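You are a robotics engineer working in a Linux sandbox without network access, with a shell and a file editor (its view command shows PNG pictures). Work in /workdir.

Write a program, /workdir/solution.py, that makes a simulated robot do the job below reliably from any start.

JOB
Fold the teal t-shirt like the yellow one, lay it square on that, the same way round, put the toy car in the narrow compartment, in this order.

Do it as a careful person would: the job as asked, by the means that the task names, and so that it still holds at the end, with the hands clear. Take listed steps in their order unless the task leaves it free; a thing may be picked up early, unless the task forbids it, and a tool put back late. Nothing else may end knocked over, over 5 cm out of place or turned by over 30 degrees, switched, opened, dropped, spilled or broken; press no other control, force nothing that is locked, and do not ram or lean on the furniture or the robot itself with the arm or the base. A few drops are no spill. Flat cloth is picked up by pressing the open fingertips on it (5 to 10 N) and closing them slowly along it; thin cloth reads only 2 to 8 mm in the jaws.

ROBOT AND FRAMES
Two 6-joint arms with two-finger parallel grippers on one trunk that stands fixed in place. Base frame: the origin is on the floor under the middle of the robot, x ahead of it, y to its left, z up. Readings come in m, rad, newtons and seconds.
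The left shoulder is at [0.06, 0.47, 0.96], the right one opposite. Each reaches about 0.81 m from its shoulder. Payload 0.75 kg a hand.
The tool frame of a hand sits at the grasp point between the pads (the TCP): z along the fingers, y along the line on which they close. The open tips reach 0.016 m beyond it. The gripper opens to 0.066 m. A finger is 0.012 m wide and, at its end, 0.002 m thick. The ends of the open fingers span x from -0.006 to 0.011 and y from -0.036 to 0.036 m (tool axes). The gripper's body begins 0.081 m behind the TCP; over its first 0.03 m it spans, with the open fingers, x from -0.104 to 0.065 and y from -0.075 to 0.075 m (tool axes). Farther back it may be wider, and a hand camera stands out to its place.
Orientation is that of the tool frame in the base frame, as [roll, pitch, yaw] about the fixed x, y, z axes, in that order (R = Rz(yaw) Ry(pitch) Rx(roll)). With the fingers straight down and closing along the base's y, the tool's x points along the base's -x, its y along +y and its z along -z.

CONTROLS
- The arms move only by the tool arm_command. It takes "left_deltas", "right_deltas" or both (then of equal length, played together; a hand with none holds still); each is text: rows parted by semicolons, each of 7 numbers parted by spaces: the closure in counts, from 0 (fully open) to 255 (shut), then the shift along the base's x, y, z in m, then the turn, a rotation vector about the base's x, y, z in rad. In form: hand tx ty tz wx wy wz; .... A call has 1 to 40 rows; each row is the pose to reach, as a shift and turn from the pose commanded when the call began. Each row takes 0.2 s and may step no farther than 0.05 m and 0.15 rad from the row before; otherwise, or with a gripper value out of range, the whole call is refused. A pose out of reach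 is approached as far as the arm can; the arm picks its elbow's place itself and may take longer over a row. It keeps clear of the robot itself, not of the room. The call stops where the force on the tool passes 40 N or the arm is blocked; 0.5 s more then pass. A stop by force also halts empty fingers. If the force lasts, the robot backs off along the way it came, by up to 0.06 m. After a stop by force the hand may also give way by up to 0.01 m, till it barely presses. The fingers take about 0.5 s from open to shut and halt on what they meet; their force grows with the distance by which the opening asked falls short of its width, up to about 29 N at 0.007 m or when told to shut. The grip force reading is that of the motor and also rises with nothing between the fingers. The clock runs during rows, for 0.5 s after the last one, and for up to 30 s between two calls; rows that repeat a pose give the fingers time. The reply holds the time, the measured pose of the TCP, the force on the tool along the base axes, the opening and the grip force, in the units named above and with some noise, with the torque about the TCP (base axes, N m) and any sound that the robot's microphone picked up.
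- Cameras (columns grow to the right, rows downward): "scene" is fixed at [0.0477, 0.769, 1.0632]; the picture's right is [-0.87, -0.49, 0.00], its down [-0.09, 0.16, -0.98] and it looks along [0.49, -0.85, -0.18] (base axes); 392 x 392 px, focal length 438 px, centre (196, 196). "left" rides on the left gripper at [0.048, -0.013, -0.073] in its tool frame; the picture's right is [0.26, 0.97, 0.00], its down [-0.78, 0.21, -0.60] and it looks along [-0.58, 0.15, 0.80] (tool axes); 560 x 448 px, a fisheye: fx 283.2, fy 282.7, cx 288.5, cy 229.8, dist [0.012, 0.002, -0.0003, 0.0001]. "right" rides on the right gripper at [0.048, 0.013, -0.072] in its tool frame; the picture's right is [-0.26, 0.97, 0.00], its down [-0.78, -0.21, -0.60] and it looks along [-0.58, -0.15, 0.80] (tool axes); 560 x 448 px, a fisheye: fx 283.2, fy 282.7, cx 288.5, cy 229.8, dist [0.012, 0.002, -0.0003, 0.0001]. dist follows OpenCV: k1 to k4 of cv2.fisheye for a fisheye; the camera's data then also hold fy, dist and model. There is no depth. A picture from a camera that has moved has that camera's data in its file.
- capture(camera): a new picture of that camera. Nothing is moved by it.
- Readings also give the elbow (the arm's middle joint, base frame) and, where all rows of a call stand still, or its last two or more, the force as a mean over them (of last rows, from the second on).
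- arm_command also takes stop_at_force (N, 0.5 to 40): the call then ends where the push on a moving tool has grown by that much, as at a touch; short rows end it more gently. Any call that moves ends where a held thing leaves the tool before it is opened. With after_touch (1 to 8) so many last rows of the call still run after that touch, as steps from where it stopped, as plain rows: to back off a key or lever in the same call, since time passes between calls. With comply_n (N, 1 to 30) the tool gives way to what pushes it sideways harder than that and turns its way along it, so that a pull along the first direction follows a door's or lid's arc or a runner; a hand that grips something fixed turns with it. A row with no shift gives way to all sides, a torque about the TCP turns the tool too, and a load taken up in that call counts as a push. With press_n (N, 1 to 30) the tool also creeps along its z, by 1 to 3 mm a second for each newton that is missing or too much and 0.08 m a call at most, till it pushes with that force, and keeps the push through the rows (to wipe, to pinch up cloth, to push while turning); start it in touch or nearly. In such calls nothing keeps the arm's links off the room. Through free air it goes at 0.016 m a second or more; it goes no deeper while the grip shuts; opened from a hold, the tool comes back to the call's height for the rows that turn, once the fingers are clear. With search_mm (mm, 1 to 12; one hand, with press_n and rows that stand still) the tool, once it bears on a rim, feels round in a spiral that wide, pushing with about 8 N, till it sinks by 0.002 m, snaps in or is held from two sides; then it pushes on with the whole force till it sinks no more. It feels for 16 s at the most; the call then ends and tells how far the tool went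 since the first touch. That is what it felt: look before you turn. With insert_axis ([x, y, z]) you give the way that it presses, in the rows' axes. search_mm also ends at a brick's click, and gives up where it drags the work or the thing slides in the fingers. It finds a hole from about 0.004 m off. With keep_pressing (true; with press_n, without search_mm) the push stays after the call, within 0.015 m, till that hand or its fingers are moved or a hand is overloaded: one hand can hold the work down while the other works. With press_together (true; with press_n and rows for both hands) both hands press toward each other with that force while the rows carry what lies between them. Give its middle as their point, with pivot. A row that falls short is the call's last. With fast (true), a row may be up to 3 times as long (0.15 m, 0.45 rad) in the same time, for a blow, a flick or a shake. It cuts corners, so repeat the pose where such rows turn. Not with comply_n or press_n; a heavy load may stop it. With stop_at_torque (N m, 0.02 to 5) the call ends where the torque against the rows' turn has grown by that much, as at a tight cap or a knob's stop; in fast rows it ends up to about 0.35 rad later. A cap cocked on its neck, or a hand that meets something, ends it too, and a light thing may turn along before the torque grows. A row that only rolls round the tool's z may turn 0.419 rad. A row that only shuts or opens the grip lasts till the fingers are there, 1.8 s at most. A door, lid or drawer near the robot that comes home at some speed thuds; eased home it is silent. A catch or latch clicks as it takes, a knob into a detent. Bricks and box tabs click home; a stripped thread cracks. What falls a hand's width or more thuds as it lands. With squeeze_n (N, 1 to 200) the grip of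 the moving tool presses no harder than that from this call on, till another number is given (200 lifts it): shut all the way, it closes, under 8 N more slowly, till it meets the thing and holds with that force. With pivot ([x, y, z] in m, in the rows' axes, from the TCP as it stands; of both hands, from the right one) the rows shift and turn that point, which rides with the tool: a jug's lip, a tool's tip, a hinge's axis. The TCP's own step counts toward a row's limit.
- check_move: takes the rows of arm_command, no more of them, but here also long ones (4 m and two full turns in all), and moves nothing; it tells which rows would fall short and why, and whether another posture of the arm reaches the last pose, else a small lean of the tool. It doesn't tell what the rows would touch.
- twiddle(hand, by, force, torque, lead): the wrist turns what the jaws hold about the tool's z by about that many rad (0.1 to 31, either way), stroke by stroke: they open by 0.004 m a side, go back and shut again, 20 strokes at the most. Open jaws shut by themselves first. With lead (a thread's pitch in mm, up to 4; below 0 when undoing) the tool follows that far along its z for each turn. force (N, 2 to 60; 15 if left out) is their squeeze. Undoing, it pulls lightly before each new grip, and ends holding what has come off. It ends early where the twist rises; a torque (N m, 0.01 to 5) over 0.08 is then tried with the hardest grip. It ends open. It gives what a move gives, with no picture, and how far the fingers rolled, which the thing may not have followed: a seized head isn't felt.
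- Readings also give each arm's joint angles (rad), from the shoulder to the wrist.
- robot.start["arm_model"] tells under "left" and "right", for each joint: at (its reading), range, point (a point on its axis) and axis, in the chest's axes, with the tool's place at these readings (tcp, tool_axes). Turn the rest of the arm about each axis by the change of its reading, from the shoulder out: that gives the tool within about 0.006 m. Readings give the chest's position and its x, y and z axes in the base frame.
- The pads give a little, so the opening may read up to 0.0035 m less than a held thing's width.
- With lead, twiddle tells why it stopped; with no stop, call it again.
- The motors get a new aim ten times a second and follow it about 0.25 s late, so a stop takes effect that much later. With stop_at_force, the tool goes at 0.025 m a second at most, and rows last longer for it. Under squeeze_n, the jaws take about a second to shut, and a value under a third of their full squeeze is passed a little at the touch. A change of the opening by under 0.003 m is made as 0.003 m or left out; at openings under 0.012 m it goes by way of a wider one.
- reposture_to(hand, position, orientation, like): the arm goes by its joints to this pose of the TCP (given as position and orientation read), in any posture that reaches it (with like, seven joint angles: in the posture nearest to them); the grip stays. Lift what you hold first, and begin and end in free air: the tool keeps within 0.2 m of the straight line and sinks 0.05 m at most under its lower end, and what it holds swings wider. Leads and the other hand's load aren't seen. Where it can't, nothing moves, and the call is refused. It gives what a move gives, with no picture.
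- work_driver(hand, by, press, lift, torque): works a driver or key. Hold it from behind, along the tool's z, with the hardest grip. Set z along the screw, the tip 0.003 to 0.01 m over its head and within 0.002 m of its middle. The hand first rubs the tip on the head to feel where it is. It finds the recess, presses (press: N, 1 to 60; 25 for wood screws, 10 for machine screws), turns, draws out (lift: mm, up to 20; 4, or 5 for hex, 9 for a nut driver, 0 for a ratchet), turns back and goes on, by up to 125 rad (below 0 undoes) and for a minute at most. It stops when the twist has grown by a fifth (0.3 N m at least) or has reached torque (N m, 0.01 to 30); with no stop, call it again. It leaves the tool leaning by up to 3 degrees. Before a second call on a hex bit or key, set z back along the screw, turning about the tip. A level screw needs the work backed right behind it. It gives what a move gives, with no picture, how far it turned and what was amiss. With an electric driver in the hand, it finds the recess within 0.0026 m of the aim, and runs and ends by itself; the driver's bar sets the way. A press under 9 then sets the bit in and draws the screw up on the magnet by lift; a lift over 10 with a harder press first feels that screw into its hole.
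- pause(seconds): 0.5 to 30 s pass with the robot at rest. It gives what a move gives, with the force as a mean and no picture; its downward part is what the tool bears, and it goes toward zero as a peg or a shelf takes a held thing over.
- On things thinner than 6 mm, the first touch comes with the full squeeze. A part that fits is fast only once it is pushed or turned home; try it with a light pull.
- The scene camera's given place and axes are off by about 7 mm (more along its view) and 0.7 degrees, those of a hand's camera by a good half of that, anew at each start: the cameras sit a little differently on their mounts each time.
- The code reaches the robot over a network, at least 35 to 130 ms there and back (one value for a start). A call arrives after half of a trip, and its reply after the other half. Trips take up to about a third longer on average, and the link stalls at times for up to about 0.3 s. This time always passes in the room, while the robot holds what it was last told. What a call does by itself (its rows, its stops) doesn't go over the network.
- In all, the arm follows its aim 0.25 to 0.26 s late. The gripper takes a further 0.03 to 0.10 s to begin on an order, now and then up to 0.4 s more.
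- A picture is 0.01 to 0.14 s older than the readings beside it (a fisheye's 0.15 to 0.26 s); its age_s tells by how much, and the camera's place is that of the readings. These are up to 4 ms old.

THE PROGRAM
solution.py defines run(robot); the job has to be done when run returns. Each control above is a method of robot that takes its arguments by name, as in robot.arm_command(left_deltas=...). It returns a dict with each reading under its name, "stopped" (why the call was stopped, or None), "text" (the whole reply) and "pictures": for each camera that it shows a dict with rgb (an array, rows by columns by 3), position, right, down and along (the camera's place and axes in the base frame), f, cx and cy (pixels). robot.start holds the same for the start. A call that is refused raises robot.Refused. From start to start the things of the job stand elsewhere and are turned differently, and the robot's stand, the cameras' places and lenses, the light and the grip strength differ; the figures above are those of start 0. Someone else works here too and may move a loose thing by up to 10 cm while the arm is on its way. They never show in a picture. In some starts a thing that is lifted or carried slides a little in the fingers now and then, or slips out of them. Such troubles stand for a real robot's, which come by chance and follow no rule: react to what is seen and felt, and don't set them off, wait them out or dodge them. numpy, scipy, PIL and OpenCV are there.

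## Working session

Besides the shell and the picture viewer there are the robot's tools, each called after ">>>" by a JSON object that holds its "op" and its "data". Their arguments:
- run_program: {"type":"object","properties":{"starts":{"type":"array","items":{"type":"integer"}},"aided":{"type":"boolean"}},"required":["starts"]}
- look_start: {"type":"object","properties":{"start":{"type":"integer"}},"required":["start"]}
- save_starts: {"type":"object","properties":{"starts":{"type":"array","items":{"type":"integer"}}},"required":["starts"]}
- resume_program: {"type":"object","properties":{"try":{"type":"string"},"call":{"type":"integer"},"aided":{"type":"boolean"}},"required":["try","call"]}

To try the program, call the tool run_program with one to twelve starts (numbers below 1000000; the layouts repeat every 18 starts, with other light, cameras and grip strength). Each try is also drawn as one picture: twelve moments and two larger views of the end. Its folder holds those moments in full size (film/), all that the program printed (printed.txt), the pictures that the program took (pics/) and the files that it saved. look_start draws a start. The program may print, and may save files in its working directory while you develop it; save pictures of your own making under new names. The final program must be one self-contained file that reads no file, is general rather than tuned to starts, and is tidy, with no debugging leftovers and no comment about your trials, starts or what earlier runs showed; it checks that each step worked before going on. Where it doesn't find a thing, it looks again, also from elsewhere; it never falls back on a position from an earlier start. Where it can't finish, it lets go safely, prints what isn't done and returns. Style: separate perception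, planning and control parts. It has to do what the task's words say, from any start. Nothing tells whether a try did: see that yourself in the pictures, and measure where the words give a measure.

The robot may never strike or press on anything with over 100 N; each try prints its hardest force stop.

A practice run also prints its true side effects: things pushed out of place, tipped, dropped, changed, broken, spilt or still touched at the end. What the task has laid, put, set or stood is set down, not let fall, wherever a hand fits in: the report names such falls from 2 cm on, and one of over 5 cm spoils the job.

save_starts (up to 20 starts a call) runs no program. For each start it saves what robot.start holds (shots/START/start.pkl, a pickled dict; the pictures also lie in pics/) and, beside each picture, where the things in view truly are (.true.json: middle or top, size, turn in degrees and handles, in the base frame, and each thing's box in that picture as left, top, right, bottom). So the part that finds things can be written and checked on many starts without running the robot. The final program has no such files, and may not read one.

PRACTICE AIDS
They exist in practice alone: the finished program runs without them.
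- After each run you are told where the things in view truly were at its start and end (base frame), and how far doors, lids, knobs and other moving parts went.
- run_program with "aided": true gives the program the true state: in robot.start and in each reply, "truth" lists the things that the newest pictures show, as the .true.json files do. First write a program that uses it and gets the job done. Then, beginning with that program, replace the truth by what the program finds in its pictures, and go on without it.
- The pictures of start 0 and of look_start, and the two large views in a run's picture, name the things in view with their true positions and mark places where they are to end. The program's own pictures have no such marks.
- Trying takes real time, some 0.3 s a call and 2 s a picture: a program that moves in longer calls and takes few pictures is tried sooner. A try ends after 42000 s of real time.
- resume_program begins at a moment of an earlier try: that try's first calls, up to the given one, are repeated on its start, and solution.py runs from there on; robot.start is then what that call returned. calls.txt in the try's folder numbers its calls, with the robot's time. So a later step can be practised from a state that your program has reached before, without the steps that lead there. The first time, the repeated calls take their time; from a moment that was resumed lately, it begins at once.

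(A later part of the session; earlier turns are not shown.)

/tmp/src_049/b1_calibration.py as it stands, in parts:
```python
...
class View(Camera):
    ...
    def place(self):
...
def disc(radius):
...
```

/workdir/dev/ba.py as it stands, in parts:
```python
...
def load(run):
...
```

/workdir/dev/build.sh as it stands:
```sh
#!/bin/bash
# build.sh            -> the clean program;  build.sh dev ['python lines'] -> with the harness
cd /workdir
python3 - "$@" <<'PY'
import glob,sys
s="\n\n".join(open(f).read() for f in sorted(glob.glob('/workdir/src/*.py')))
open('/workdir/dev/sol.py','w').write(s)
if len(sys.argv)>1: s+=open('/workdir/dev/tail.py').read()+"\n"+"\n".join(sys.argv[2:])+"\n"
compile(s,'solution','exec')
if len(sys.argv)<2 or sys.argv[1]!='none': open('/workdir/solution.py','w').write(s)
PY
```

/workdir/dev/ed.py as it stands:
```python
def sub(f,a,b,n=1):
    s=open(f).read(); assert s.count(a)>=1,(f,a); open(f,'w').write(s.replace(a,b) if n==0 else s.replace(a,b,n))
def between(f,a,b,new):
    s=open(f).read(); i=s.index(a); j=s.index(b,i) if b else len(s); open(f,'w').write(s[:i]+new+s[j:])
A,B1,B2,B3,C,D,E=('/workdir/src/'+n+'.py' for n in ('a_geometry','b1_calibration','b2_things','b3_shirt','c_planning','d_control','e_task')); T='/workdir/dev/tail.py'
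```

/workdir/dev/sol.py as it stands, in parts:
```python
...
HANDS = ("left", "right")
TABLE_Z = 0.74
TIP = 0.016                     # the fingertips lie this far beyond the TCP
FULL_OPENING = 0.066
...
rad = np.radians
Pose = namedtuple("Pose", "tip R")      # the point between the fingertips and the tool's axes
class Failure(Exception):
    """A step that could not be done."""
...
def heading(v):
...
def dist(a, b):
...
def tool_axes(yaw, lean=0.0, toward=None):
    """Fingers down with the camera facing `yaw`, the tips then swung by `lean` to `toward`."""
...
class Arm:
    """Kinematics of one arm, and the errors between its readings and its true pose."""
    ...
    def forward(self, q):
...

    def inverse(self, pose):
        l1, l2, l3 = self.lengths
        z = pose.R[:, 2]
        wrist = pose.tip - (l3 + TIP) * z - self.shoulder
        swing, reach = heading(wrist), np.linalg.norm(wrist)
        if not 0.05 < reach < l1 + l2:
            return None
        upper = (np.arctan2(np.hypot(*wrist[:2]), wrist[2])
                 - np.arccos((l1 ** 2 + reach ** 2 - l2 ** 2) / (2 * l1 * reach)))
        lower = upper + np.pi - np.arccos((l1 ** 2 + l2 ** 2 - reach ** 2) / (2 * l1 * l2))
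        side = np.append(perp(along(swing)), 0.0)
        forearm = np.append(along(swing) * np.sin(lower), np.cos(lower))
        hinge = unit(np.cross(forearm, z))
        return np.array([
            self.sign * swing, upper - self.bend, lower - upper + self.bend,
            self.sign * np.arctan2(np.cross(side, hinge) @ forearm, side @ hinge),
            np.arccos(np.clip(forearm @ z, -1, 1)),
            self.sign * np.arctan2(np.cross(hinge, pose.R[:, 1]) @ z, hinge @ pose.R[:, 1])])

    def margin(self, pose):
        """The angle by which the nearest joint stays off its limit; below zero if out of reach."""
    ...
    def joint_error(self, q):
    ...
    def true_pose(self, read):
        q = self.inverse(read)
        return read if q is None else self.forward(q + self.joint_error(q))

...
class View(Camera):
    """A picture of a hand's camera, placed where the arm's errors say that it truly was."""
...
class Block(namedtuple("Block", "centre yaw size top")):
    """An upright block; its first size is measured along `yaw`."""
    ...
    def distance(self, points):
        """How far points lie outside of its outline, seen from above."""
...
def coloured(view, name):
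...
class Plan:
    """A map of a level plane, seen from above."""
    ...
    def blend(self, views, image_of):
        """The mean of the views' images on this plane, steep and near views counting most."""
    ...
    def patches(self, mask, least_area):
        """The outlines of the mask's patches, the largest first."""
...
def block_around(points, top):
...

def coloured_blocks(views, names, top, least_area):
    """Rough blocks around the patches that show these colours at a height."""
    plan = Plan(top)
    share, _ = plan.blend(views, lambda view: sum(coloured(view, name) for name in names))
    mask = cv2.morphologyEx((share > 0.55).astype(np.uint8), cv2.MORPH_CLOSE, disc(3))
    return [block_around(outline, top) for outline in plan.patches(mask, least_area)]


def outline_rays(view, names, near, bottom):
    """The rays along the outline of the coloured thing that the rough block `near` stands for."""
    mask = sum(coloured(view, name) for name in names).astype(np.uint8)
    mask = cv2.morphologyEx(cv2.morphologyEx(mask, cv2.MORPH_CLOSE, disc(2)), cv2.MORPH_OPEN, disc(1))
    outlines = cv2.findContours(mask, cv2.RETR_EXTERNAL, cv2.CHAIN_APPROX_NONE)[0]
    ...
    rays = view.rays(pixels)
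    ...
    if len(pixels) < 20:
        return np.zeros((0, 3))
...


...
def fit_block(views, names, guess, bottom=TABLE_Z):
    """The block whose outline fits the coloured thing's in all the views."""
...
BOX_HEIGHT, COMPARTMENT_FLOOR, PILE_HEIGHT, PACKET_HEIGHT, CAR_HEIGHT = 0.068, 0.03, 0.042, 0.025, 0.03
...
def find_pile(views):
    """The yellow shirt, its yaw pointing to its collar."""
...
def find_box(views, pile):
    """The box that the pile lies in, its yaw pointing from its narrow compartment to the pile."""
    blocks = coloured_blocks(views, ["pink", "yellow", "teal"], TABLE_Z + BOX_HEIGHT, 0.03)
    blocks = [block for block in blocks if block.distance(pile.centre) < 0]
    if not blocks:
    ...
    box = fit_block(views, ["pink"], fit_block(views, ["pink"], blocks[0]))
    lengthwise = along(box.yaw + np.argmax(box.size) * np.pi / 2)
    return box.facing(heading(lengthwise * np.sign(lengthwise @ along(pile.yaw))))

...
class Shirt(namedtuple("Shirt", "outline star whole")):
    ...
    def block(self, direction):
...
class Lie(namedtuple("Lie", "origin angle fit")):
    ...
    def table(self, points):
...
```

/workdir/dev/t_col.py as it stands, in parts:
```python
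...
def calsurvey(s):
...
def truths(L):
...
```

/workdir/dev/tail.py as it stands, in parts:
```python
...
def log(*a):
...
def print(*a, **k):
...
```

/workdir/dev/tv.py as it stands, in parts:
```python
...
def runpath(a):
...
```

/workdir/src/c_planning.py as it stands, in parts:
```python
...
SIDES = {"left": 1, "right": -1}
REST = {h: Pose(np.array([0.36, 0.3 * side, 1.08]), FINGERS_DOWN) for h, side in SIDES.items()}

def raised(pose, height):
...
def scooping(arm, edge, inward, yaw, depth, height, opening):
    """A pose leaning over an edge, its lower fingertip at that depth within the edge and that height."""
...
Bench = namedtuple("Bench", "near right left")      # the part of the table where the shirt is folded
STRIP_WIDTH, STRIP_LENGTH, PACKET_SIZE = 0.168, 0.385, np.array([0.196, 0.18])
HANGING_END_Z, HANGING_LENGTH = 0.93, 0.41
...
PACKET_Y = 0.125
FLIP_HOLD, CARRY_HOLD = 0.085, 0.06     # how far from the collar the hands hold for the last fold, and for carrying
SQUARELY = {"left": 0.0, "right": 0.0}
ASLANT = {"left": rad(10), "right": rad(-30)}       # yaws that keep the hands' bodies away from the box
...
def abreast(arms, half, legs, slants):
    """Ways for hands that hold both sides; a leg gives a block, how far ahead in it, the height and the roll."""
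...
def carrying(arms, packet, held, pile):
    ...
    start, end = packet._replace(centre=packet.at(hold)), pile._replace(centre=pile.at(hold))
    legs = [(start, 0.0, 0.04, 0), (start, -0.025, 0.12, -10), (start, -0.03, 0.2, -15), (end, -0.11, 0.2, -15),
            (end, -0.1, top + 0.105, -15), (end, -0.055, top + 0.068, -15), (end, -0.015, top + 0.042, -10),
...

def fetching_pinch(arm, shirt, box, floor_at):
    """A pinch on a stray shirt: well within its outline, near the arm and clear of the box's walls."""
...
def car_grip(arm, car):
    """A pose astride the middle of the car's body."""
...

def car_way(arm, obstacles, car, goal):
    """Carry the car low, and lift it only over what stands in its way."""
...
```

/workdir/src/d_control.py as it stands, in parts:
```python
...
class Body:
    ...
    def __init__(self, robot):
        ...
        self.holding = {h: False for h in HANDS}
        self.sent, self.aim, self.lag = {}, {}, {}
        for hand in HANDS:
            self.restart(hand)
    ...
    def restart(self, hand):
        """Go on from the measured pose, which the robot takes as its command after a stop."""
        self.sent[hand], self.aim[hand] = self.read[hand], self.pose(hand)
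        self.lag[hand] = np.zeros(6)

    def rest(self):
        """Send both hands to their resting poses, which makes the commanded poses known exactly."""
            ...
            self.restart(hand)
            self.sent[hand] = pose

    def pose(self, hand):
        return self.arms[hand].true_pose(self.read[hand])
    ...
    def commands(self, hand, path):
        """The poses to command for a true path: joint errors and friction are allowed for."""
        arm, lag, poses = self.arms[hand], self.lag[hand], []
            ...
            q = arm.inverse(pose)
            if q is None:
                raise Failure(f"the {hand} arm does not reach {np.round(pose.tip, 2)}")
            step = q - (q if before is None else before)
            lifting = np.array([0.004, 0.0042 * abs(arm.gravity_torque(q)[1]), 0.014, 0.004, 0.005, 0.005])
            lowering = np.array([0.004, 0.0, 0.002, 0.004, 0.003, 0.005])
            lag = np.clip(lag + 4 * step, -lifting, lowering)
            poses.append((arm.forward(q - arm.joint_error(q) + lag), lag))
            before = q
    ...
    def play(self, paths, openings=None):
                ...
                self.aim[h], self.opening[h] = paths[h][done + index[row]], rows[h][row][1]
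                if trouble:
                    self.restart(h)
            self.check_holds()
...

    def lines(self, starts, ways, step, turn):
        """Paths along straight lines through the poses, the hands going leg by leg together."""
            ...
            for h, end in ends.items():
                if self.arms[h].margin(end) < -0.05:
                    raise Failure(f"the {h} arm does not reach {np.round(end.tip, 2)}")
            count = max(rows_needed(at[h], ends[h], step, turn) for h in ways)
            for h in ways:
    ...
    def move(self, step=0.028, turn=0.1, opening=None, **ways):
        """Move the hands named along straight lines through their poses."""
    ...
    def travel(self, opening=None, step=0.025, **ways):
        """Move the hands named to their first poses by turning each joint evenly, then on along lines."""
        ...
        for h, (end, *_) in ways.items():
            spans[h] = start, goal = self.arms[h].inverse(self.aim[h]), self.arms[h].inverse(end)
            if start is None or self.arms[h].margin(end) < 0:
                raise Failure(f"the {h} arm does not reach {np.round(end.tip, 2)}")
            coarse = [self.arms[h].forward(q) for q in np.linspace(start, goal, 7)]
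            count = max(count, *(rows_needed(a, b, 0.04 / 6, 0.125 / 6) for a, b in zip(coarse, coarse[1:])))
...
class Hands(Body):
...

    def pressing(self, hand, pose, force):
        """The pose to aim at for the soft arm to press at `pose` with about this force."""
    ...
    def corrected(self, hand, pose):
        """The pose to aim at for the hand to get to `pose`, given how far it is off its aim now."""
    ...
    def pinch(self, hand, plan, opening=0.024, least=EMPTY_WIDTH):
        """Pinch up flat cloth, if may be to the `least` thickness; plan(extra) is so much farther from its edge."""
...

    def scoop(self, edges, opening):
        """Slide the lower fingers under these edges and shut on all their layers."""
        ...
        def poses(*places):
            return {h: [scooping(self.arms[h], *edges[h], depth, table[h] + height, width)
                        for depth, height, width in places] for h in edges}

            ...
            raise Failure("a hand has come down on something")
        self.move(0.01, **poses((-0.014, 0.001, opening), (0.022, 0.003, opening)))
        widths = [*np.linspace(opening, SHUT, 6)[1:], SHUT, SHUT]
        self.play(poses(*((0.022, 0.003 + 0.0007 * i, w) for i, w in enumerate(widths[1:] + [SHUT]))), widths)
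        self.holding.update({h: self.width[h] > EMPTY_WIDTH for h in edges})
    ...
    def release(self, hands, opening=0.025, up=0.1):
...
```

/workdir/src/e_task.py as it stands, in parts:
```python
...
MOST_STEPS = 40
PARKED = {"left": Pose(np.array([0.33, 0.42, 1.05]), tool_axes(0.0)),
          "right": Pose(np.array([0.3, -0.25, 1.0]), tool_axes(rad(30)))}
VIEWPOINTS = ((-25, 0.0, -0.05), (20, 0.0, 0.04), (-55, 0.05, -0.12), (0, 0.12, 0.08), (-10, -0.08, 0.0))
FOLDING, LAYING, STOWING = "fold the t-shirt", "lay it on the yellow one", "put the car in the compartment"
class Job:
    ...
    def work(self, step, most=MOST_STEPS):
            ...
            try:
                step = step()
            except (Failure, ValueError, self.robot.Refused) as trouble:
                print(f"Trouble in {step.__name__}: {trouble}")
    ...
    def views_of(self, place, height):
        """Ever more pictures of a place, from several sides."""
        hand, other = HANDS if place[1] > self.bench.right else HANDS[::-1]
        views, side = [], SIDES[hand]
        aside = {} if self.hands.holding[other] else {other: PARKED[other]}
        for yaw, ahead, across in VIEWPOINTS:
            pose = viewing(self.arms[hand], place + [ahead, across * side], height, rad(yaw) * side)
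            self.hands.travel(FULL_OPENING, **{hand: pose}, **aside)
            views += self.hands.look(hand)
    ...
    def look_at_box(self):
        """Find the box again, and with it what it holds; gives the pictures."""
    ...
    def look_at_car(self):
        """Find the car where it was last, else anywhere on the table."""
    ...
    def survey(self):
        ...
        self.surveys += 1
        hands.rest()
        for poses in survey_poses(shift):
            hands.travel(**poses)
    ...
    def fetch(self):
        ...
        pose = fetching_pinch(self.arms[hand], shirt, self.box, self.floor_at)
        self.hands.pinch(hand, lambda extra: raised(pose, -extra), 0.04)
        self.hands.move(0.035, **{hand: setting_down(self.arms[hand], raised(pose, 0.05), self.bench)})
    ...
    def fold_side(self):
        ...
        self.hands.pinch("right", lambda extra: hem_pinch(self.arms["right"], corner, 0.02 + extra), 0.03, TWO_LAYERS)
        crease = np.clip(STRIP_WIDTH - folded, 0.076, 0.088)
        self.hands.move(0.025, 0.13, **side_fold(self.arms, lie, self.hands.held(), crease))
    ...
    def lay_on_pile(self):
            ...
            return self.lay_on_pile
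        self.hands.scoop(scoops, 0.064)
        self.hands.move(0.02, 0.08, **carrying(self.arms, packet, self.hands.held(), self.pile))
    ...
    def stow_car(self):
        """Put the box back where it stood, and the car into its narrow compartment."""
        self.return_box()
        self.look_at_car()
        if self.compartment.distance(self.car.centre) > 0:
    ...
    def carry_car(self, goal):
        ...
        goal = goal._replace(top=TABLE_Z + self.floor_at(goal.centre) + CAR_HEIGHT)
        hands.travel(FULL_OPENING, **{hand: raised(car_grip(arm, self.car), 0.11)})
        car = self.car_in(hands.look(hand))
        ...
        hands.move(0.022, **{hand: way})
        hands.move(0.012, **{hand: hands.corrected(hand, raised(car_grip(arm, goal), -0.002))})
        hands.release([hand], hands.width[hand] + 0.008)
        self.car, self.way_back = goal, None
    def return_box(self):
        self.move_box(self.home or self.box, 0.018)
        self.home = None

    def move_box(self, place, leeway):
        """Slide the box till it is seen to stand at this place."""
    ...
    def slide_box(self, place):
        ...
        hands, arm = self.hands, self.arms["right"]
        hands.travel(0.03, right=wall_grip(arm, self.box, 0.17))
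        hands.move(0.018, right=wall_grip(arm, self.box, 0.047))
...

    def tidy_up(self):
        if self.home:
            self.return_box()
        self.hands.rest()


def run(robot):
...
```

```bash
cd /workdir/dev; grep -n "inverse\|is None" ../src/b1_calibration.py; python3 - <<'E'
from ed import *
between(A,"    def inverse(self, pose):","        side = np.append(perp",'''    def inverse(self, pose):
        """The joint angles for a pose; those of the stretched arm if it lies too far."""
        l1, l2, l3 = self.lengths
        z = pose.R[:, 2]
        wrist = pose.tip - (l3 + TIP) * z - self.shoulder
        swing, reach = heading(wrist), np.clip(np.linalg.norm(wrist), abs(l1 - l2) + 1e-6, l1 + l2 - 1e-6)
        upper = (np.arctan2(np.hypot(*wrist[:2]), wrist[2])
                 - np.arccos((l1 ** 2 + reach ** 2 - l2 ** 2) / (2 * l1 * reach)))
        lower = upper + np.pi - np.arccos((l1 ** 2 + l2 ** 2 - reach ** 2) / (2 * l1 * l2))
''')
sub(A,'''        if q is None:
            return -1.0
''','')
sub(A,"return read if q is None else self.forward(q + self.joint_error(q))","return self.forward(q + self.joint_error(q))")
sub(D,'''            if q is None:
                raise Failure(f"the {hand} arm does not reach {np.round(pose.tip, 2)}")
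            step = q - (q if before is None else before)
''','')
sub(D,"lag = np.clip(lag + 4 * step, -lifting, lowering)\n            poses.append((arm.forward(q - arm.joint_error(q) + lag), lag))",
"lag = np.clip(lag + 4 * (q - before), -lifting, lowering)\n            command = np.clip(q - arm.joint_error(q) + lag, *(arm.limits + [0.02, -0.02]).T)\n            poses.append((arm.forward(command), lag))")
sub(D,"joint errors and friction are allowed for","joint errors, friction and limits are allowed for")
sub(D,'''            spans[h] = start, goal = self.arms[h].inverse(self.aim[h]), self.arms[h].inverse(end)
            if start is None or self.arms[h].margin(end) < 0:
                raise Failure(f"the {h} arm does not reach {np.round(end.tip, 2)}")
            coarse = [self.arms[h].forward(q) for q in np.linspace(start, goal, 7)]''','''            self.check_reach(h, end)
            spans[h] = self.arms[h].inverse(self.aim[h]), self.arms[h].inverse(end)
            coarse = [self.arms[h].forward(q) for q in np.linspace(*spans[h], 7)]''')
sub(D,'''                if self.arms[h].margin(end) < -0.05:
                    raise Failure(f"the {h} arm does not reach {np.round(end.tip, 2)}")
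''','''                self.check_reach(h, end)
''')
sub(D,'''    def lines(self,''','''    def check_reach(self, hand, pose):
        if self.arms[hand].margin(pose) < -0.08:
            raise Failure(f"the {hand} arm does not reach {np.round(pose.tip, 2)}")

    def lines(self,''')
sub(D,'''        self.lag[hand] = np.zeros(6)
''','''        self.lag[hand], self.adrift = np.zeros(6), True
''')
sub(D,'''        """Go on from the measured pose, which the robot takes as its command after a stop."""''','''        """Go on from the measured pose, which is roughly the robot's command after a stop."""''')
sub(D,'''            self.sent[hand] = pose
''','''            self.sent[hand] = pose
        self.adrift = False
''')
sub(D,"        self.sent, self.aim, self.lag = {}, {}, {}\n","        self.sent, self.aim, self.lag, self.adrift = {}, {}, {}, True\n")
sub(D,'''                if trouble:
                    self.restart(h)''','''                if reply["stopped"] or h in (trouble or ""):
                    self.restart(h)''')
sub(E,'''                step = step()
''','''                if self.hands.adrift:
                    self.hands.rest()
                step = step()
''')
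sub(E,'''        hands.rest()
        for poses in survey_poses''','''        for poses in survey_poses''')
# parking
sub(E,'''PARKED = {"left": Pose(np.array([0.33, 0.42, 1.05]), tool_axes(0.0)),
          "right": Pose(np.array([0.3, -0.25, 1.0]), tool_axes(rad(30)))}
''','')
sub(C,'''REST = {''','''PARKED = {"left": Pose(np.array([0.33, 0.42, 1.05]), tool_axes(0.0)),
          "right": Pose(np.array([0.3, -0.25, 1.0]), tool_axes(rad(30)))}
REST = {''')
sub(D,'''    def pressing(self''','''    def make_room_for(self, hand):
        """Park the other hand, unless it holds something."""
        other = HANDS[1 - HANDS.index(hand)]
        if not self.holding[other] and dist(self.aim[other].tip, PARKED[other].tip) > 0.01:
            self.travel(FULL_OPENING, **{other: PARKED[other]})

    def pressing(self''')
sub(E,'''        hand, other = HANDS if place[1] > self.bench.right else HANDS[::-1]
        views, side = [], SIDES[hand]
        aside = {} if self.hands.holding[other] else {other: PARKED[other]}
''','''        hand = "left" if place[1] > self.bench.right else "right"
        views, side = [], SIDES[hand]
        self.hands.make_room_for(hand)
''')
sub(E,"self.hands.travel(FULL_OPENING, **{hand: pose}, **aside)","self.hands.travel(FULL_OPENING, **{hand: pose})")
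sub(E,'''        hands.travel(FULL_OPENING, **{hand: raised(car_grip''','''        hands.make_room_for(hand)
        hands.travel(FULL_OPENING, **{hand: raised(car_grip''')
sub(E,'''        hands.travel(0.03, right=wall_grip''','''        hands.make_room_for("right")
        hands.travel(0.03, right=wall_grip''')
sub(E,'''        self.hands.pinch(hand, lambda extra: raised(pose''','''        self.hands.make_room_for(hand)
        self.hands.pinch(hand, lambda extra: raised(pose''')
# box by its pink
between(B2,"def coloured_blocks","def outline_rays",'''def coloured_patches(views, names, top, least_area):
    """The outlines of the patches that show these colours at a height."""
    plan = Plan(top)
    share, _ = plan.blend(views, lambda view: sum(coloured(view, name) for name in names))
    return plan.patches(cv2.morphologyEx((share > 0.55).astype(np.uint8), cv2.MORPH_CLOSE, disc(3)), least_area)


def coloured_blocks(views, names, top, least_area):
    return [block_around(outline, top) for outline in coloured_patches(views, names, top, least_area)]


''')
between(B2,'''    blocks = coloured_blocks(views, ["pink", "yellow", "teal"]''',"    lengthwise =",'''    top = TABLE_Z + BOX_HEIGHT
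    filled = [block for block in coloured_blocks(views, ["pink", "yellow", "teal"], top, 0.03)
              if block.distance(pile.centre) < 0]
    walls = [patch for patch in coloured_patches(views, ["pink"], top, 0.0005)
             if filled and filled[0].distance(patch.mean(0)) < 0]
    if not walls:
        return None
    box = fit_block(views, ["pink"], fit_block(views, ["pink"], block_around(np.concatenate(walls), top)))
''')
# scoop depth
sub(D,"def scoop(self, edges, opening):","def scoop(self, edges, opening, depth=0.022):")
sub(D,'''[scooping(self.arms[h], *edges[h], depth, table[h] + height, width)
                        for depth, height, width in places]''','''[scooping(self.arms[h], *edges[h], within, table[h] + height, width)
                        for within, height, width in places]''')
sub(D,"(0.022, 0.003, opening)","(depth, 0.003, opening)")
sub(D,"((0.022, 0.003 + 0.0007 * i, w)","((depth, 0.003 + 0.0007 * i, w)")
sub(E,"self.hands.scoop(scoops, 0.064)",'self.hands.scoop(scoops, 0.064, max(dist(scoops["left"][0], scoops["right"][0]) - CARRY_SPAN, 0.044) / 2)')
sub(C,'''FLIP_HOLD, CARRY_HOLD = 0.085, 0.06     # how far from the collar the hands hold for the last fold, and for carrying
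''','''FLIP_HOLD, CARRY_HOLD = 0.085, 0.072    # how far from the collar the hands hold for the last fold, and for carrying
CARRY_SPAN = 0.11                       # fingertips this close together get the narrower lower half, too
''')
between(C,"    legs = [(start, 0.0, 0.04, 0), (start, -0.025","def fetching_pinch",'''    legs = [(start, 0.0, 0.04, 0), (start, -0.025, 0.11, -10), (start, -0.03, 0.19, -15), (end, -0.09, 0.19, -15),
            (end, -0.08, top + 0.1, -15), (end, -0.04, top + 0.068, -15), (end, -0.003, top + 0.046, -12),
            (end, 0.018, top + 0.034, -5), (end, 0.015, top + 0.024, 0)]
    return abreast(arms, dist(left, right) / 2 + 0.003, legs, ASLANT)


''')
sub(C,"= 0.168, 0.385, np.array([0.196, 0.18])","= 0.161, 0.385, np.array([0.194, 0.177])")
sub(E,"np.clip(STRIP_WIDTH - folded, 0.076, 0.088)","np.clip(STRIP_WIDTH - folded, 0.074, 0.086)")
# the car
sub(E,'''        hands.move(0.012, **{hand: hands.corrected(hand, raised(car_grip(arm, goal), -0.002))})
        hands.release([hand], hands.width[hand] + 0.008)''','''        hands.move(0.012, **{hand: hands.corrected(hand, car_set_down(arm, goal, hands.width[hand]))})
        hands.release([hand], hands.width[hand] + 0.006)''')
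sub(C,'''def car_way(''','''def car_set_down(arm, car, width):
    """Where to let go of the car; fingers that hold it by its wheels fit only into the compartment's top."""
    in_the_box = car.top > TABLE_Z + CAR_HEIGHT + COMPARTMENT_FLOOR / 2
    return raised(car_grip(arm, car), max((width - 0.031) * in_the_box, -0.002))


def car_way(''')
sub(E,'''        self.move_box(self.home or self.box, 0.018)
        self.home = None
''','''        if self.home:
            self.move_box(self.home, 0.018)
        self.home = None
''')
sub(E,'''        if self.home:
            self.return_box()
        self.hands.rest()''','''        self.return_box()
        self.hands.rest()''')
sub(E,'''        self.return_box()
        self.look_at_car()''','''        if self.home:
            self.return_box()
        else:
            self.look_at_box()
        self.look_at_car()''')
sub(E,'''        if self.home:
            self.move_box(self.home, 0.018)
        self.home = None
''','''        self.move_box(self.home, 0.018)
        self.home = None
''')
sub(E,'''    def tidy_up(self):
        self.return_box()
''','''    def tidy_up(self):
        if self.home:
            self.return_box()
''')
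E
cd ..; dev/build.sh none; cd dev; cat t_plan.py | head -60; cat t_col.py | head -30
```

```text
14:        q = arm.inverse(read)
135:    return rays @ unit(np.cross(rays.mean(0) if point is None else point - view.p, np.eye(3)[axis]))
from t_col import *
from viz import bgr
ims=[]
for s in (map(int,sys.argv[1].split(',')) if len(sys.argv)>1 else range(18)):
    L,arms,V,T=calsurvey(s); t0=time.time()
    bench=bench_on(T); pile=find_pile(V); car=find_car(V); box=find_box(V,pile); comp=find_compartment(V,box,pile); shirt=find_shirt(V,0.004)
    t1=time.time(); room=Room(V,T,[box,car,shirt.block(0.0)]); off=box_off_the_bench(bench,box)
    needA=[folding_space(bench)]+passing(box,off)
    def free(c,need): return min(b.distance(c.corners()).min() for b in need)
    parkA=car if free(car,needA)>0.015 else parking_place(arms,bench,room,needA,car)
    packet=Block(np.array([max(bench.near-0.085,NEAREST_X)+0.2,PACKET_Y+0.005]),0.0,np.array([0.195,0.185]),0.77); sc=side_scoops(packet,packet.at([(0.035,0.092),(0.035,-0.092)]),ASLANT)
    lay=box_for_laying(arms,bench,room,off,pile.carried(box,off),sc); P=pile.carried(box,lay)
    needB=scooping_space(arms,packet,sc)+passing(off,lay,box)
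    parked=parking_place(arms,bench,room,needB,parkA); park=parked.centre; t2=time.time()
    held={h:scooping(arms[h],*sc[h],0.022,0.008,0) for h in HANDS}; W=carrying(arms,packet,held,P)
    print(s,f'{t2-t1:.1f}s near {bench.near:.3f} A',round(free(car,needA),3),parkA is not car and parkA.centre.round(3),'off',off is not box,'lay',lay.centre.round(3),np.degrees(lay.yaw).round(),'hand',lay.distance(scooping_hull(arms['right'],sc['right'])).min().round(3),'room',room.at(lay.outline()).min().round(3),min(room.at(b.outline()).min() for b in passing(off,lay,box)[1:-1]).round(3),
      'rL',round(arms['left'].radius(W['left'][-1].tip),3),'m',[round(min(arms[h].margin(p) for p in W[h]+[held[h]]),2) for h in HANDS],'lean',[np.degrees(np.arccos(-p.R[2,2])).round() for p in (held['right'],W['left'][-1])],'B',round(free(parkA,needB),3),park.round(3),round(min(b.distance(park) for b in needB),3),room.at(park[None]).round(3),np.degrees(parked.yaw).round(),round(free(parked,needB),3),np.degrees(yaw_of(car_grip(arms['right'],parked))).round())
    plan=Plan(0.75,cell=0.004); im=np.dstack([plan.blend(V,lambda v:v.colour[...,k])[0] for k in (2,1,0)]); im=np.clip(im*170,0,255).astype(np.uint8).copy()
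    im[room.at(plan.points[...,:2].reshape(-1,2)).reshape(im.shape[:2])<0.002,0]//=3
    px=lambda p:np.int32(np.round(plan.pixels(p)))
    hand=min(HANDS,key=lambda h:arms[h].radius(park))
    for b,col in [(box,(255,0,0)),(off,(255,255,0)),(lay,(0,0,255)),(parkA,(0,255,0)),(parked,(0,0,255))]+[(b,(0,0,0)) for b in needB[:3]]: cv2.polylines(im,[px(b.corners())],True,col,1)
    ims.append(np.rot90(im[::-1][:, :],1).copy()[40:230, 30:340])
montage(ims,5 if len(ims)>6 else 3,'/workdir/dev/t.png',1,list(range(len(ims))))
from t_cal import *
def calsurvey(s):
    L,arms,V=survey(s); X,T=pickle.load(open(f'/workdir/cal/{s}.pkl','rb'))
    for h in HANDS: arms[h].errors=X[h]
    for v in V: v.place()
    return L,arms,V,Table(*T)
def truths(L):
    return {t['name']:t for r in L for t in r['truth']}
if __name__=='__main__':
    im=np.full((800,800,3),255,np.uint8); H=np.zeros((800,800)); C=np.zeros((800,800,3))
    for s in range(18):
        L,arms,V,T=calsurvey(s)
        for v in V[::1]:
            c=v.colour[~v.hidden][::7]; a=np.log(c[:,0]/c[:,1]); b=np.log(c[:,2]/c[:,1])
            u=np.clip((400+a*200).astype(int),0,799); w=np.clip((400-b*200).astype(int),0,799)
            np.add.at(H,(w,u),1); np.add.at(C,(w,u),c/c.max(1,keepdims=True))
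        if s<3: print({k:(t.get('centre') or t.get('top'),t.get('size'),t.get('yaw')) for k,t in truths(L).items()})
        a=arms
        print(s,*[((a[h].true_pose(P).tip-P.tip)*1000).round(0) for h,sg in zip(HANDS,(1,-1)) for P in (Pose(np.array([0.45,0.25*sg,0.75]),tool_axes(0)),Pose(np.array([0.45,0.05*sg,0.75]),tool_axes(-1.5*sg)),Pose(np.array([0.7,0.25*sg,0.8]),tool_axes(0,0.7)))])
    k=np.clip(np.log1p(H)/5,0,1)[...,None]; im=(k*C/np.maximum(H,1)[...,None]*255)[...,::-1].astype(np.uint8).copy()
    for g in np.arange(-2,2,0.5):
        im[int(400-g*200)%800,::5]=128; im[::5,int(400+g*200)]=128; cv2.putText(im,str(g),(int(400+g*200),790),0,0.4,(255,255,255)); cv2.putText(im,str(g),(0,int(400-g*200)),0,0.4,(255,255,255))
    cv2.imwrite('t.png',im)
```

```bash
cd /workdir/dev; sed -i 's/margin(pose) < -0.08/margin(pose) < -0.05/' ../src/d_control.py; cd ..; dev/build.sh none; cd dev; cat tv.py | head -20; cat > runviews.py <<'E'
"""views of a run's shots, calibrated as they were in the run"""
from t_col import *
import tv
def runviews(run,ids):
    p=tv.runpath(run); S=pickle.load(open(p+'/log.pkl','rb')); snap=pickle.load(open(p+'/snaps.pkl','rb'))[-1]
    arms={h:Arm(snap['model'][h],np.array(snap['chest'])) for h in HANDS}
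    for h in HANDS: arms[h].errors=snap['errors'][h]
    return arms,[View(S[i]['pic'],arms[S[i]['side']],Pose(*S[i]['read'][S[i]['side']])) for i in ids],S
E
python3 - <<'E'
from runviews import *
arms,V,S=runviews('051_start5',[45,46]); 
b=find_box(V,Block(np.array([0.433,-0.209]),0.26,np.array([0.18,0.16]),0.78)); print(b)
for s in range(0,18):
    L,arms,V,T=calsurvey(s); pile=find_pile(V); b=find_box(V,pile); t=truths(L).get('pink gift box')
    print(s,b.centre.round(3),np.degrees(b.yaw).round(1),b.size.round(3),t and (np.round(b.centre-t['centre'][:2],3),t['yaw']+90))
E
```

```text
"""top views: python3 dev/tv.py RUN ids [x0,x1,y0,y1,res,z] [cols]"""
from h import *
from viz import grid,gpix,gridlines,bgr
def runpath(a):
    if a=='-': return sorted(glob.glob('/workdir/runs/*'))[-1]
    return sorted(glob.glob(f"/workdir/runs/{a}") or glob.glob(f"/workdir/runs/{a}*"))[-1]
def topview(r,G):
    c=cam_of(r); uv=c.project(G).astype(np.float32); im=gridlines(bgr(cv2.remap(c.rgb,uv[...,0]-0.5,uv[...,1]-0.5,cv2.INTER_LINEAR)),G)
    t=teal(r)
    if t and 'own_corners' in t:
        for k,p in enumerate(t['own_corners']+[t['neck']]):
            u=gpix(G,p).astype(int); cv2.circle(im,tuple(u),2,(0,0,255),-1); cv2.putText(im,str(k),tuple(u+5),0,0.4,(0,0,255),1)
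    return im
if __name__=='__main__':
    G=grid(*(eval(sys.argv[3]) if len(sys.argv)>3 and sys.argv[3]!='-' else (0.26,0.78,-0.15,0.5,0.0012,0.748))); ims=[]; lab=[]
    for run in sys.argv[1].split(','):
        L=pickle.load(open(runpath(run)+'/log.pkl','rb'))
        for i in (range(len(L)) if sys.argv[2]=='all' else sys.argv[2].split(',')):
            raw=str(i).startswith('r'); i=int(str(i).lstrip('r')); r=L[i]
            im=bgr(r['pic']['rgb']) if raw or r['side']=='scene' else topview(r,G)
Block(centre=array([ 0.4036, -0.2187]), yaw=np.float64(0.2674939258013347), size=array([0.3108, 0.2136]), top=np.float64(0.8079963969755355))
0 [ 0.725 -0.302] 7.8 [0.312 0.214] (array([ 0.004, -0.001]), 8.0)
1 [ 0.727 -0.283] 27.4 [0.306 0.209] (array([-0.001, -0.002]), 27.0)
2 [ 0.628 -0.291] -2.1 [0.311 0.216] (array([ 0.001, -0.002]), -2.0)
3 [ 0.612 -0.281] 14.6 [0.31  0.216] (array([ 0.001, -0.001]), 15.0)
4 [ 0.707 -0.244] 13.1 [0.309 0.214] (array([0.001, 0.   ]), 13.0)
5 [ 0.531 -0.091] -15.2 [0.313 0.213] (array([0.002, 0.005]), -16.0)
6 [ 0.556 -0.354] -16.5 [0.311 0.214] (array([-0.002,  0.002]), -17.0)
7 [ 0.653 -0.391] -6.4 [0.308 0.215] (array([-0.003, -0.002]), -6.0)
8 [ 0.669 -0.237] -16.1 [0.307 0.214] (array([ 0., -0.]), -16.0)
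9 [ 0.613 -0.28 ] 24.2 [0.309 0.214] (array([-0.001, -0.002]), 24.0)
10 [ 0.636 -0.206] 8.0 [0.31  0.216] (array([ 0.001, -0.003]), 8.0)
11 [ 0.721 -0.318] -25.2 [0.308 0.212] (array([-0.001, -0.002]), -26.0)
12 [ 0.628 -0.198] 3.6 [0.31  0.213] (array([-0.002, -0.002]), 3.0)
13 [ 0.706 -0.233] -26.7 [0.305 0.209] (array([-0.002,  0.   ]), -27.0)
14 [ 0.618 -0.307] -9.1 [0.3   0.207] (array([-0.007, -0.005]), -9.0)
15 [ 0.614 -0.245] -16.5 [0.311 0.215] (array([0.001, 0.   ]), -16.0)
16 [ 0.431 -0.103] -0.1 [0.309 0.21 ] (array([-0.003,  0.001]), 0.0)
17 [ 0.605 -0.357] 6.6 [0.309 0.215] (array([-0.004, -0.005]), 7.0)
```

```bash
cd /workdir; dev/build.sh dev "OPTS['stop']=lambda n,h: h.count('spread')>4 or 'fold_side' in h[:-1] and n=='spread' or h.count(n)>4 or len(h)>20" "OPTS['scene']={}"
```

```text
(no output)
```

>>> {"op": "run_program", "data": {"starts": [19,23,28,6,13,2,21,18], "aided": true}}

```text
start 19: the program ran to its end; ended at 127 s after 74 calls; force stops 0; side effects: none; picture: runs/052_start19/film.png
truly, at the start (base frame, m): teal t-shirt middle [0.519, 0.275, 0.762], its own corners (two of the hem, then the upper outer ends) [[0.433, 0.265, 0.742], [0.516, 0.191, 0.741], [0.575, 0.207, 0.741], [0.416, 0.337, 0.741]], the middle of its top edge [0.58, 0.275, 0.742], 26% lying open; toy car middle [0.458, -0.416, 0.759], turned 60.0 degrees; narrow compartment top [0.62, -0.337, 0.77], turned -63.0 degrees; small glue bottle middle [0.485, -0.52, 0.793], turned -90.0 degrees; pink gift box middle [0.728, -0.281, 0.774], turned -63.0 degrees; spare roller sleeve middle [0.563, -0.495, 0.77], turned 90.0 degrees; round paste brush middle [0.396, -0.554, 0.757], turned 0.0 degrees
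truly, at the end (base frame, m): teal t-shirt middle [0.464, 0.141, 0.75], its own corners (two of the hem, then the upper outer ends) [[0.566, -0.059, 0.743], [0.406, -0.043, 0.747], [0.473, 0.237, 0.746], [0.581, 0.203, 0.741]], the middle of its top edge [0.464, 0.297, 0.753], 66% lying open; toy car middle [0.458, -0.416, 0.759], turned 60.0 degrees; narrow compartment top [0.62, -0.337, 0.77], turned -63.0 degrees; small glue bottle middle [0.485, -0.52, 0.793], turned -90.0 degrees; round paste brush middle [0.396, -0.554, 0.757], turned 0.0 degrees; spare roller sleeve middle [0.563, -0.495, 0.77], turned 90.0 degrees
The shirt is folded anew: it does not lie flat on its front with one side folded
halted

start 23: the program ran to its end; ended at 419 s after 256 calls; force stops 1, the hardest at 40 N; side effects: none; picture: runs/052_start23/film.png
truly, at the start (base frame, m): teal t-shirt middle [0.473, 0.407, 0.762], its own corners (two of the hem, then the upper outer ends) [[0.391, 0.378, 0.742], [0.49, 0.324, 0.741], [0.543, 0.352, 0.741], [0.358, 0.444, 0.741]], the middle of its top edge [0.533, 0.42, 0.742], 25% lying open; toy car middle [0.296, -0.196, 0.759], turned -85.0 degrees; narrow compartment top [0.411, -0.063, 0.77], turned -106.0 degrees; pink gift box middle [0.529, -0.096, 0.774], turned -106.0 degrees; folded yellow t-shirt middle [0.56, -0.104, 0.774], turned -106.0 degrees; folded white t-shirt middle [0.558, -0.105, 0.754], turned -106.0 degrees
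truly, at the end (base frame, m): teal t-shirt middle [0.547, -0.096, 0.804], its own corners (two of the hem, then the upper outer ends) [[0.607, -0.108, 0.794], [0.595, -0.112, 0.79], [0.587, -0.059, 0.808], [0.574, -0.146, 0.794]], the middle of its top edge [0.598, -0.138, 0.802], 21% lying open; toy car middle [0.409, -0.07, 0.789], turned -107.0 degrees; narrow compartment top [0.405, -0.062, 0.77], turned -106.0 degrees; small glue bottle middle [0.385, -0.42, 0.793], turned -90.0 degrees; spare roller sleeve middle [0.463, -0.395, 0.77], turned 90.0 degrees; small glue bottle middle [0.385, -0.492, 0.793], turned -70.0 degrees; spare roller sleeve middle [0.463, -0.458, 0.77], turned 90.0 degrees; round paste brush middle [0.296, -0.454, 0.757], turned 0.0 degrees; spare roller sleeve middle [0.463, -0.521, 0.77], turned 90.0 degrees; pink gift box middle [0.523, -0.095, 0.774], turned -106.0 degrees; folded yellow t-shirt middle [0.556, -0.103, 0.774], turned -106.0 degrees; red nozzle cap middle [0.355, -0.56, 0.751], turned 90.0 degrees; red nozzle cap middle [0.4, -0.56, 0.751], turned 90.0 degrees; folded white t-shirt middle [0.553, -0.105, 0.754], turned -106.0 degrees; spare roller sleeve middle [0.463, -0.584, 0.77], turned 90.0 degrees
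undone []

start 28: the program ran to its end; ended at 209 s after 122 calls; force stops 0; side effects: none; picture: runs/052_start28/film.png
truly, at the start (base frame, m): teal t-shirt middle [0.591, 0.444, 0.762], its own corners (two of the hem, then the upper outer ends) [[0.507, 0.466, 0.742], [0.558, 0.366, 0.741], [0.618, 0.36, 0.741], [0.517, 0.539, 0.741]], the middle of its top edge [0.648, 0.422, 0.742], 25% lying open; toy car middle [0.399, -0.311, 0.759], turned 84.0 degrees; narrow compartment top [0.515, -0.22, 0.77], turned -82.0 degrees; pink gift box middle [0.635, -0.203, 0.774], turned -82.0 degrees; folded yellow t-shirt middle [0.668, -0.198, 0.774], turned -82.0 degrees; folded white t-shirt middle [0.668, -0.196, 0.754], turned -82.0 degrees; small glue bottle middle [0.485, -0.42, 0.793], turned -90.0 degrees; round paste brush middle [0.396, -0.454, 0.757], turned 0.0 degrees; spare roller sleeve middle [0.563, -0.395, 0.77], turned 90.0 degrees
truly, at the end (base frame, m): teal t-shirt middle [0.458, 0.125, 0.749], its own corners (two of the hem, then the upper outer ends) [[0.467, -0.054, 0.748], [0.419, -0.054, 0.751], [0.481, 0.216, 0.753], [0.644, 0.187, 0.75]], the middle of its top edge [0.464, 0.289, 0.746], 62% lying open; toy car middle [0.399, -0.311, 0.759], turned 84.0 degrees; narrow compartment top [0.515, -0.235, 0.77], turned -93.0 degrees; round paste brush middle [0.396, -0.454, 0.757], turned 0.0 degrees; small glue bottle middle [0.485, -0.42, 0.793], turned -90.0 degrees; pink gift box middle [0.637, -0.241, 0.774], turned -93.0 degrees; small glue bottle middle [0.485, -0.492, 0.793], turned -70.0 degrees; spare roller sleeve middle [0.563, -0.395, 0.77], turned 90.0 degrees; spare roller sleeve middle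 [0.563, -0.458, 0.77], turned 90.0 degrees; red nozzle cap middle [0.455, -0.56, 0.751], turned 90.0 degrees; folded yellow t-shirt middle [0.669, -0.241, 0.774], turned -93.0 degrees
The shirt is folded anew: its sides are not folded in
halted

start 6: the program ran to its end; ended at 318 s after 181 calls; force stops 1, the hardest at 40 N; side effects: none; picture: runs/052_start6/film.png
truly, at the start (base frame, m): teal t-shirt middle [0.428, 0.164, 0.762], its own corners (two of the hem, then the upper outer ends) [[0.342, 0.157, 0.742], [0.422, 0.08, 0.741], [0.481, 0.094, 0.741], [0.327, 0.23, 0.741]], the middle of its top edge [0.489, 0.161, 0.742], 25% lying open; toy car middle [0.308, -0.358, 0.759], turned -95.0 degrees; narrow compartment top [0.441, -0.321, 0.77], turned -107.0 degrees; pink gift box middle [0.558, -0.356, 0.774], turned -107.0 degrees; folded yellow t-shirt middle [0.59, -0.364, 0.774], turned -107.0 degrees; folded white t-shirt middle [0.587, -0.365, 0.754], turned -107.0 degrees; spare roller sleeve middle [0.463, -0.595, 0.77], turned 90.0 degrees; small glue bottle middle [0.385, -0.62, 0.793], turned -90.0 degrees; spare roller sleeve middle [0.463, -0.658, 0.77], turned 90.0 degrees; pink lid middle [0.765, 0.19, 0.765], turned 2.0 degrees; small glue bottle middle [0.385, -0.692, 0.793], turned -70.0 degrees; round paste brush middle [0.296, -0.654, 0.757], turned 0.0 degrees
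truly, at the end (base frame, m): teal t-shirt middle [0.446, -0.189, 0.805], its own corners (two of the hem, then the upper outer ends) [[0.484, -0.164, 0.786], [0.506, -0.178, 0.791], [0.459, -0.187, 0.803], [0.403, -0.198, 0.809]], the middle of its top edge [0.482, -0.199, 0.824], 20% lying open; toy car middle [0.297, -0.448, 0.759], turned 120.0 degrees; narrow compartment top [0.3, -0.262, 0.77], turned -70.0 degrees; folded yellow t-shirt middle [0.445, -0.207, 0.774], turned -70.0 degrees; pink gift box middle [0.414, -0.219, 0.774], turned -70.0 degrees; folded white t-shirt middle [0.444, -0.204, 0.754], turned -70.0 degrees
The shirt is folded anew: it does not lie square on the yellow one
halted

start 13: the program ran to its end; ended at 425 s after 249 calls; force stops 0; side effects: none; picture: runs/052_start13/film.png
truly, at the start (base frame, m): teal t-shirt middle [0.523, 0.363, 0.762], its own corners (two of the hem, then the upper outer ends) [[0.437, 0.374, 0.742], [0.5, 0.281, 0.741], [0.56, 0.283, 0.741], [0.437, 0.448, 0.741]], the middle of its top edge [0.582, 0.347, 0.742], 26% lying open; toy car middle [0.447, -0.27, 0.759], turned 84.0 degrees; narrow compartment top [0.599, -0.178, 0.77], turned -117.0 degrees; pink gift box middle [0.708, -0.233, 0.774], turned -117.0 degrees
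truly, at the end (base frame, m): teal t-shirt middle [0.737, -0.25, 0.8], its own corners (two of the hem, then the upper outer ends) [[0.785, -0.274, 0.793], [0.772, -0.279, 0.797], [0.784, -0.247, 0.8], [0.725, -0.305, 0.8]], the middle of its top edge [0.808, -0.296, 0.786], 26% lying open; toy car middle [0.611, -0.181, 0.789], turned 62.0 degrees; narrow compartment top [0.606, -0.18, 0.77], turned -118.0 degrees; small glue bottle middle [0.485, -0.52, 0.793], turned -90.0 degrees; round paste brush middle [0.396, -0.554, 0.757], turned 0.0 degrees; spare roller sleeve middle [0.563, -0.495, 0.77], turned 90.0 degrees; small glue bottle middle [0.485, -0.592, 0.793], turned -70.0 degrees
undone []

start 2: the program ran to its end; ended at 414 s after 242 calls; force stops 0; side effects: none; picture: runs/052_start2/film.png
truly, at the start (base frame, m): teal t-shirt middle [0.472, 0.385, 0.762], its own corners (two of the hem, then the upper outer ends) [[0.386, 0.389, 0.742], [0.456, 0.302, 0.741], [0.516, 0.308, 0.741], [0.381, 0.463, 0.741]], the middle of its top edge [0.533, 0.374, 0.742], 25% lying open; toy car middle [0.421, -0.144, 0.759], turned -91.0 degrees; narrow compartment top [0.505, -0.285, 0.77], turned -92.0 degrees
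truly, at the end (base frame, m): teal t-shirt middle [0.651, -0.269, 0.804], its own corners (two of the hem, then the upper outer ends) [[0.712, -0.233, 0.786], [0.64, -0.237, 0.79], [0.658, -0.314, 0.786], [0.642, -0.217, 0.799]], the middle of its top edge [0.715, -0.254, 0.788], 27% lying open; toy car middle [0.503, -0.283, 0.789], turned -91.0 degrees; narrow compartment top [0.504, -0.283, 0.77], turned -91.0 degrees; small glue bottle middle [0.435, -0.47, 0.793], turned -90.0 degrees; spare roller sleeve middle [0.513, -0.445, 0.77], turned 90.0 degrees; round paste brush middle [0.346, -0.504, 0.757], turned 0.0 degrees; pink gift box middle [0.626, -0.284, 0.774], turned -91.0 degrees; small glue bottle middle [0.435, -0.542, 0.793], turned -70.0 degrees; spare roller sleeve middle [0.513, -0.508, 0.77], turned 90.0 degrees; folded yellow t-shirt middle [0.659, -0.284, 0.774], turned -91.0 degrees; spare roller sleeve middle [0.513, -0.571, 0.77], turned 90.0 degrees; folded white t-shirt middle [0.66, -0.285, 0.754], turned -91.0 degrees
undone []

start 21: the program ran to its end; ended at 444 s after 252 calls; force stops 0; side effects: none; picture: runs/052_start21/film.png
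truly, at the start (base frame, m): teal t-shirt middle [0.517, 0.339, 0.762], its own corners (two of the hem, then the upper outer ends) [[0.431, 0.33, 0.742], [0.514, 0.255, 0.741], [0.572, 0.271, 0.741], [0.414, 0.402, 0.741]], the middle of its top edge [0.578, 0.339, 0.742], 25% lying open; toy car middle [0.376, -0.192, 0.759], turned 142.0 degrees; pink gift box middle [0.611, -0.28, 0.774], turned -75.0 degrees; folded yellow t-shirt middle [0.643, -0.271, 0.774], turned -75.0 degrees; folded white t-shirt middle [0.643, -0.268, 0.754], turned -75.0 degrees
truly, at the end (base frame, m): teal t-shirt middle [0.647, -0.272, 0.802], its own corners (two of the hem, then the upper outer ends) [[0.698, -0.226, 0.793], [0.686, -0.292, 0.795], [0.677, -0.236, 0.809], [0.684, -0.314, 0.802]], the middle of its top edge [0.718, -0.257, 0.787], 25% lying open; toy car middle [0.49, -0.31, 0.789], turned 105.0 degrees; narrow compartment top [0.49, -0.311, 0.77], turned -75.0 degrees; small glue bottle middle [0.385, -0.52, 0.793], turned -90.0 degrees; pink gift box middle [0.608, -0.279, 0.774], turned -75.0 degrees; spare roller sleeve middle [0.463, -0.495, 0.77], turned 90.0 degrees; folded yellow t-shirt middle [0.639, -0.269, 0.774], turned -75.0 degrees; spare roller sleeve middle [0.463, -0.558, 0.77], turned 90.0 degrees; round paste brush middle [0.296, -0.554, 0.757], turned 0.0 degrees; small glue bottle middle [0.385, -0.592, 0.793], turned -70.0 degrees; folded white t-shirt middle [0.639, -0.266, 0.754], turned -75.0 degrees
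Trouble in lay_on_pile: the car was not caught
undone []

start 18: the program ran to its end; ended at 479 s after 276 calls; force stops 0; side effects: none; picture: runs/052_start18/film.png
truly, at the start (base frame, m): teal t-shirt middle [0.573, 0.34, 0.762], its own corners (two of the hem, then the upper outer ends) [[0.488, 0.322, 0.742], [0.578, 0.256, 0.741], [0.635, 0.278, 0.741], [0.464, 0.392, 0.741]], the middle of its top edge [0.634, 0.346, 0.742], 26% lying open; toy car middle [0.475, -0.253, 0.759], turned 115.0 degrees; narrow compartment top [0.601, -0.318, 0.77], turned -82.0 degrees; pink gift box middle [0.721, -0.301, 0.774], turned -82.0 degrees; small glue bottle middle [0.485, -0.52, 0.793], turned -90.0 degrees; spare roller sleeve middle [0.563, -0.495, 0.77], turned 90.0 degrees; round paste brush middle [0.396, -0.554, 0.757], turned 0.0 degrees; folded yellow t-shirt middle [0.754, -0.296, 0.774], turned -82.0 degrees
truly, at the end (base frame, m): teal t-shirt middle [0.756, -0.294, 0.802], its own corners (two of the hem, then the upper outer ends) [[0.827, -0.267, 0.797], [0.81, -0.289, 0.791], [0.796, -0.338, 0.794], [0.748, -0.226, 0.804]], the middle of its top edge [0.849, -0.283, 0.788], 28% lying open; toy car middle [0.601, -0.317, 0.789], turned 98.0 degrees; narrow compartment top [0.601, -0.319, 0.77], turned -82.0 degrees; small glue bottle middle [0.485, -0.52, 0.793], turned -90.0 degrees; round paste brush middle [0.396, -0.554, 0.757], turned 0.0 degrees; spare roller sleeve middle [0.563, -0.495, 0.77], turned 90.0 degrees; small glue bottle middle [0.485, -0.592, 0.793], turned -70.0 degrees; pink gift box middle [0.722, -0.302, 0.774], turned -82.0 degrees
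undone []
```

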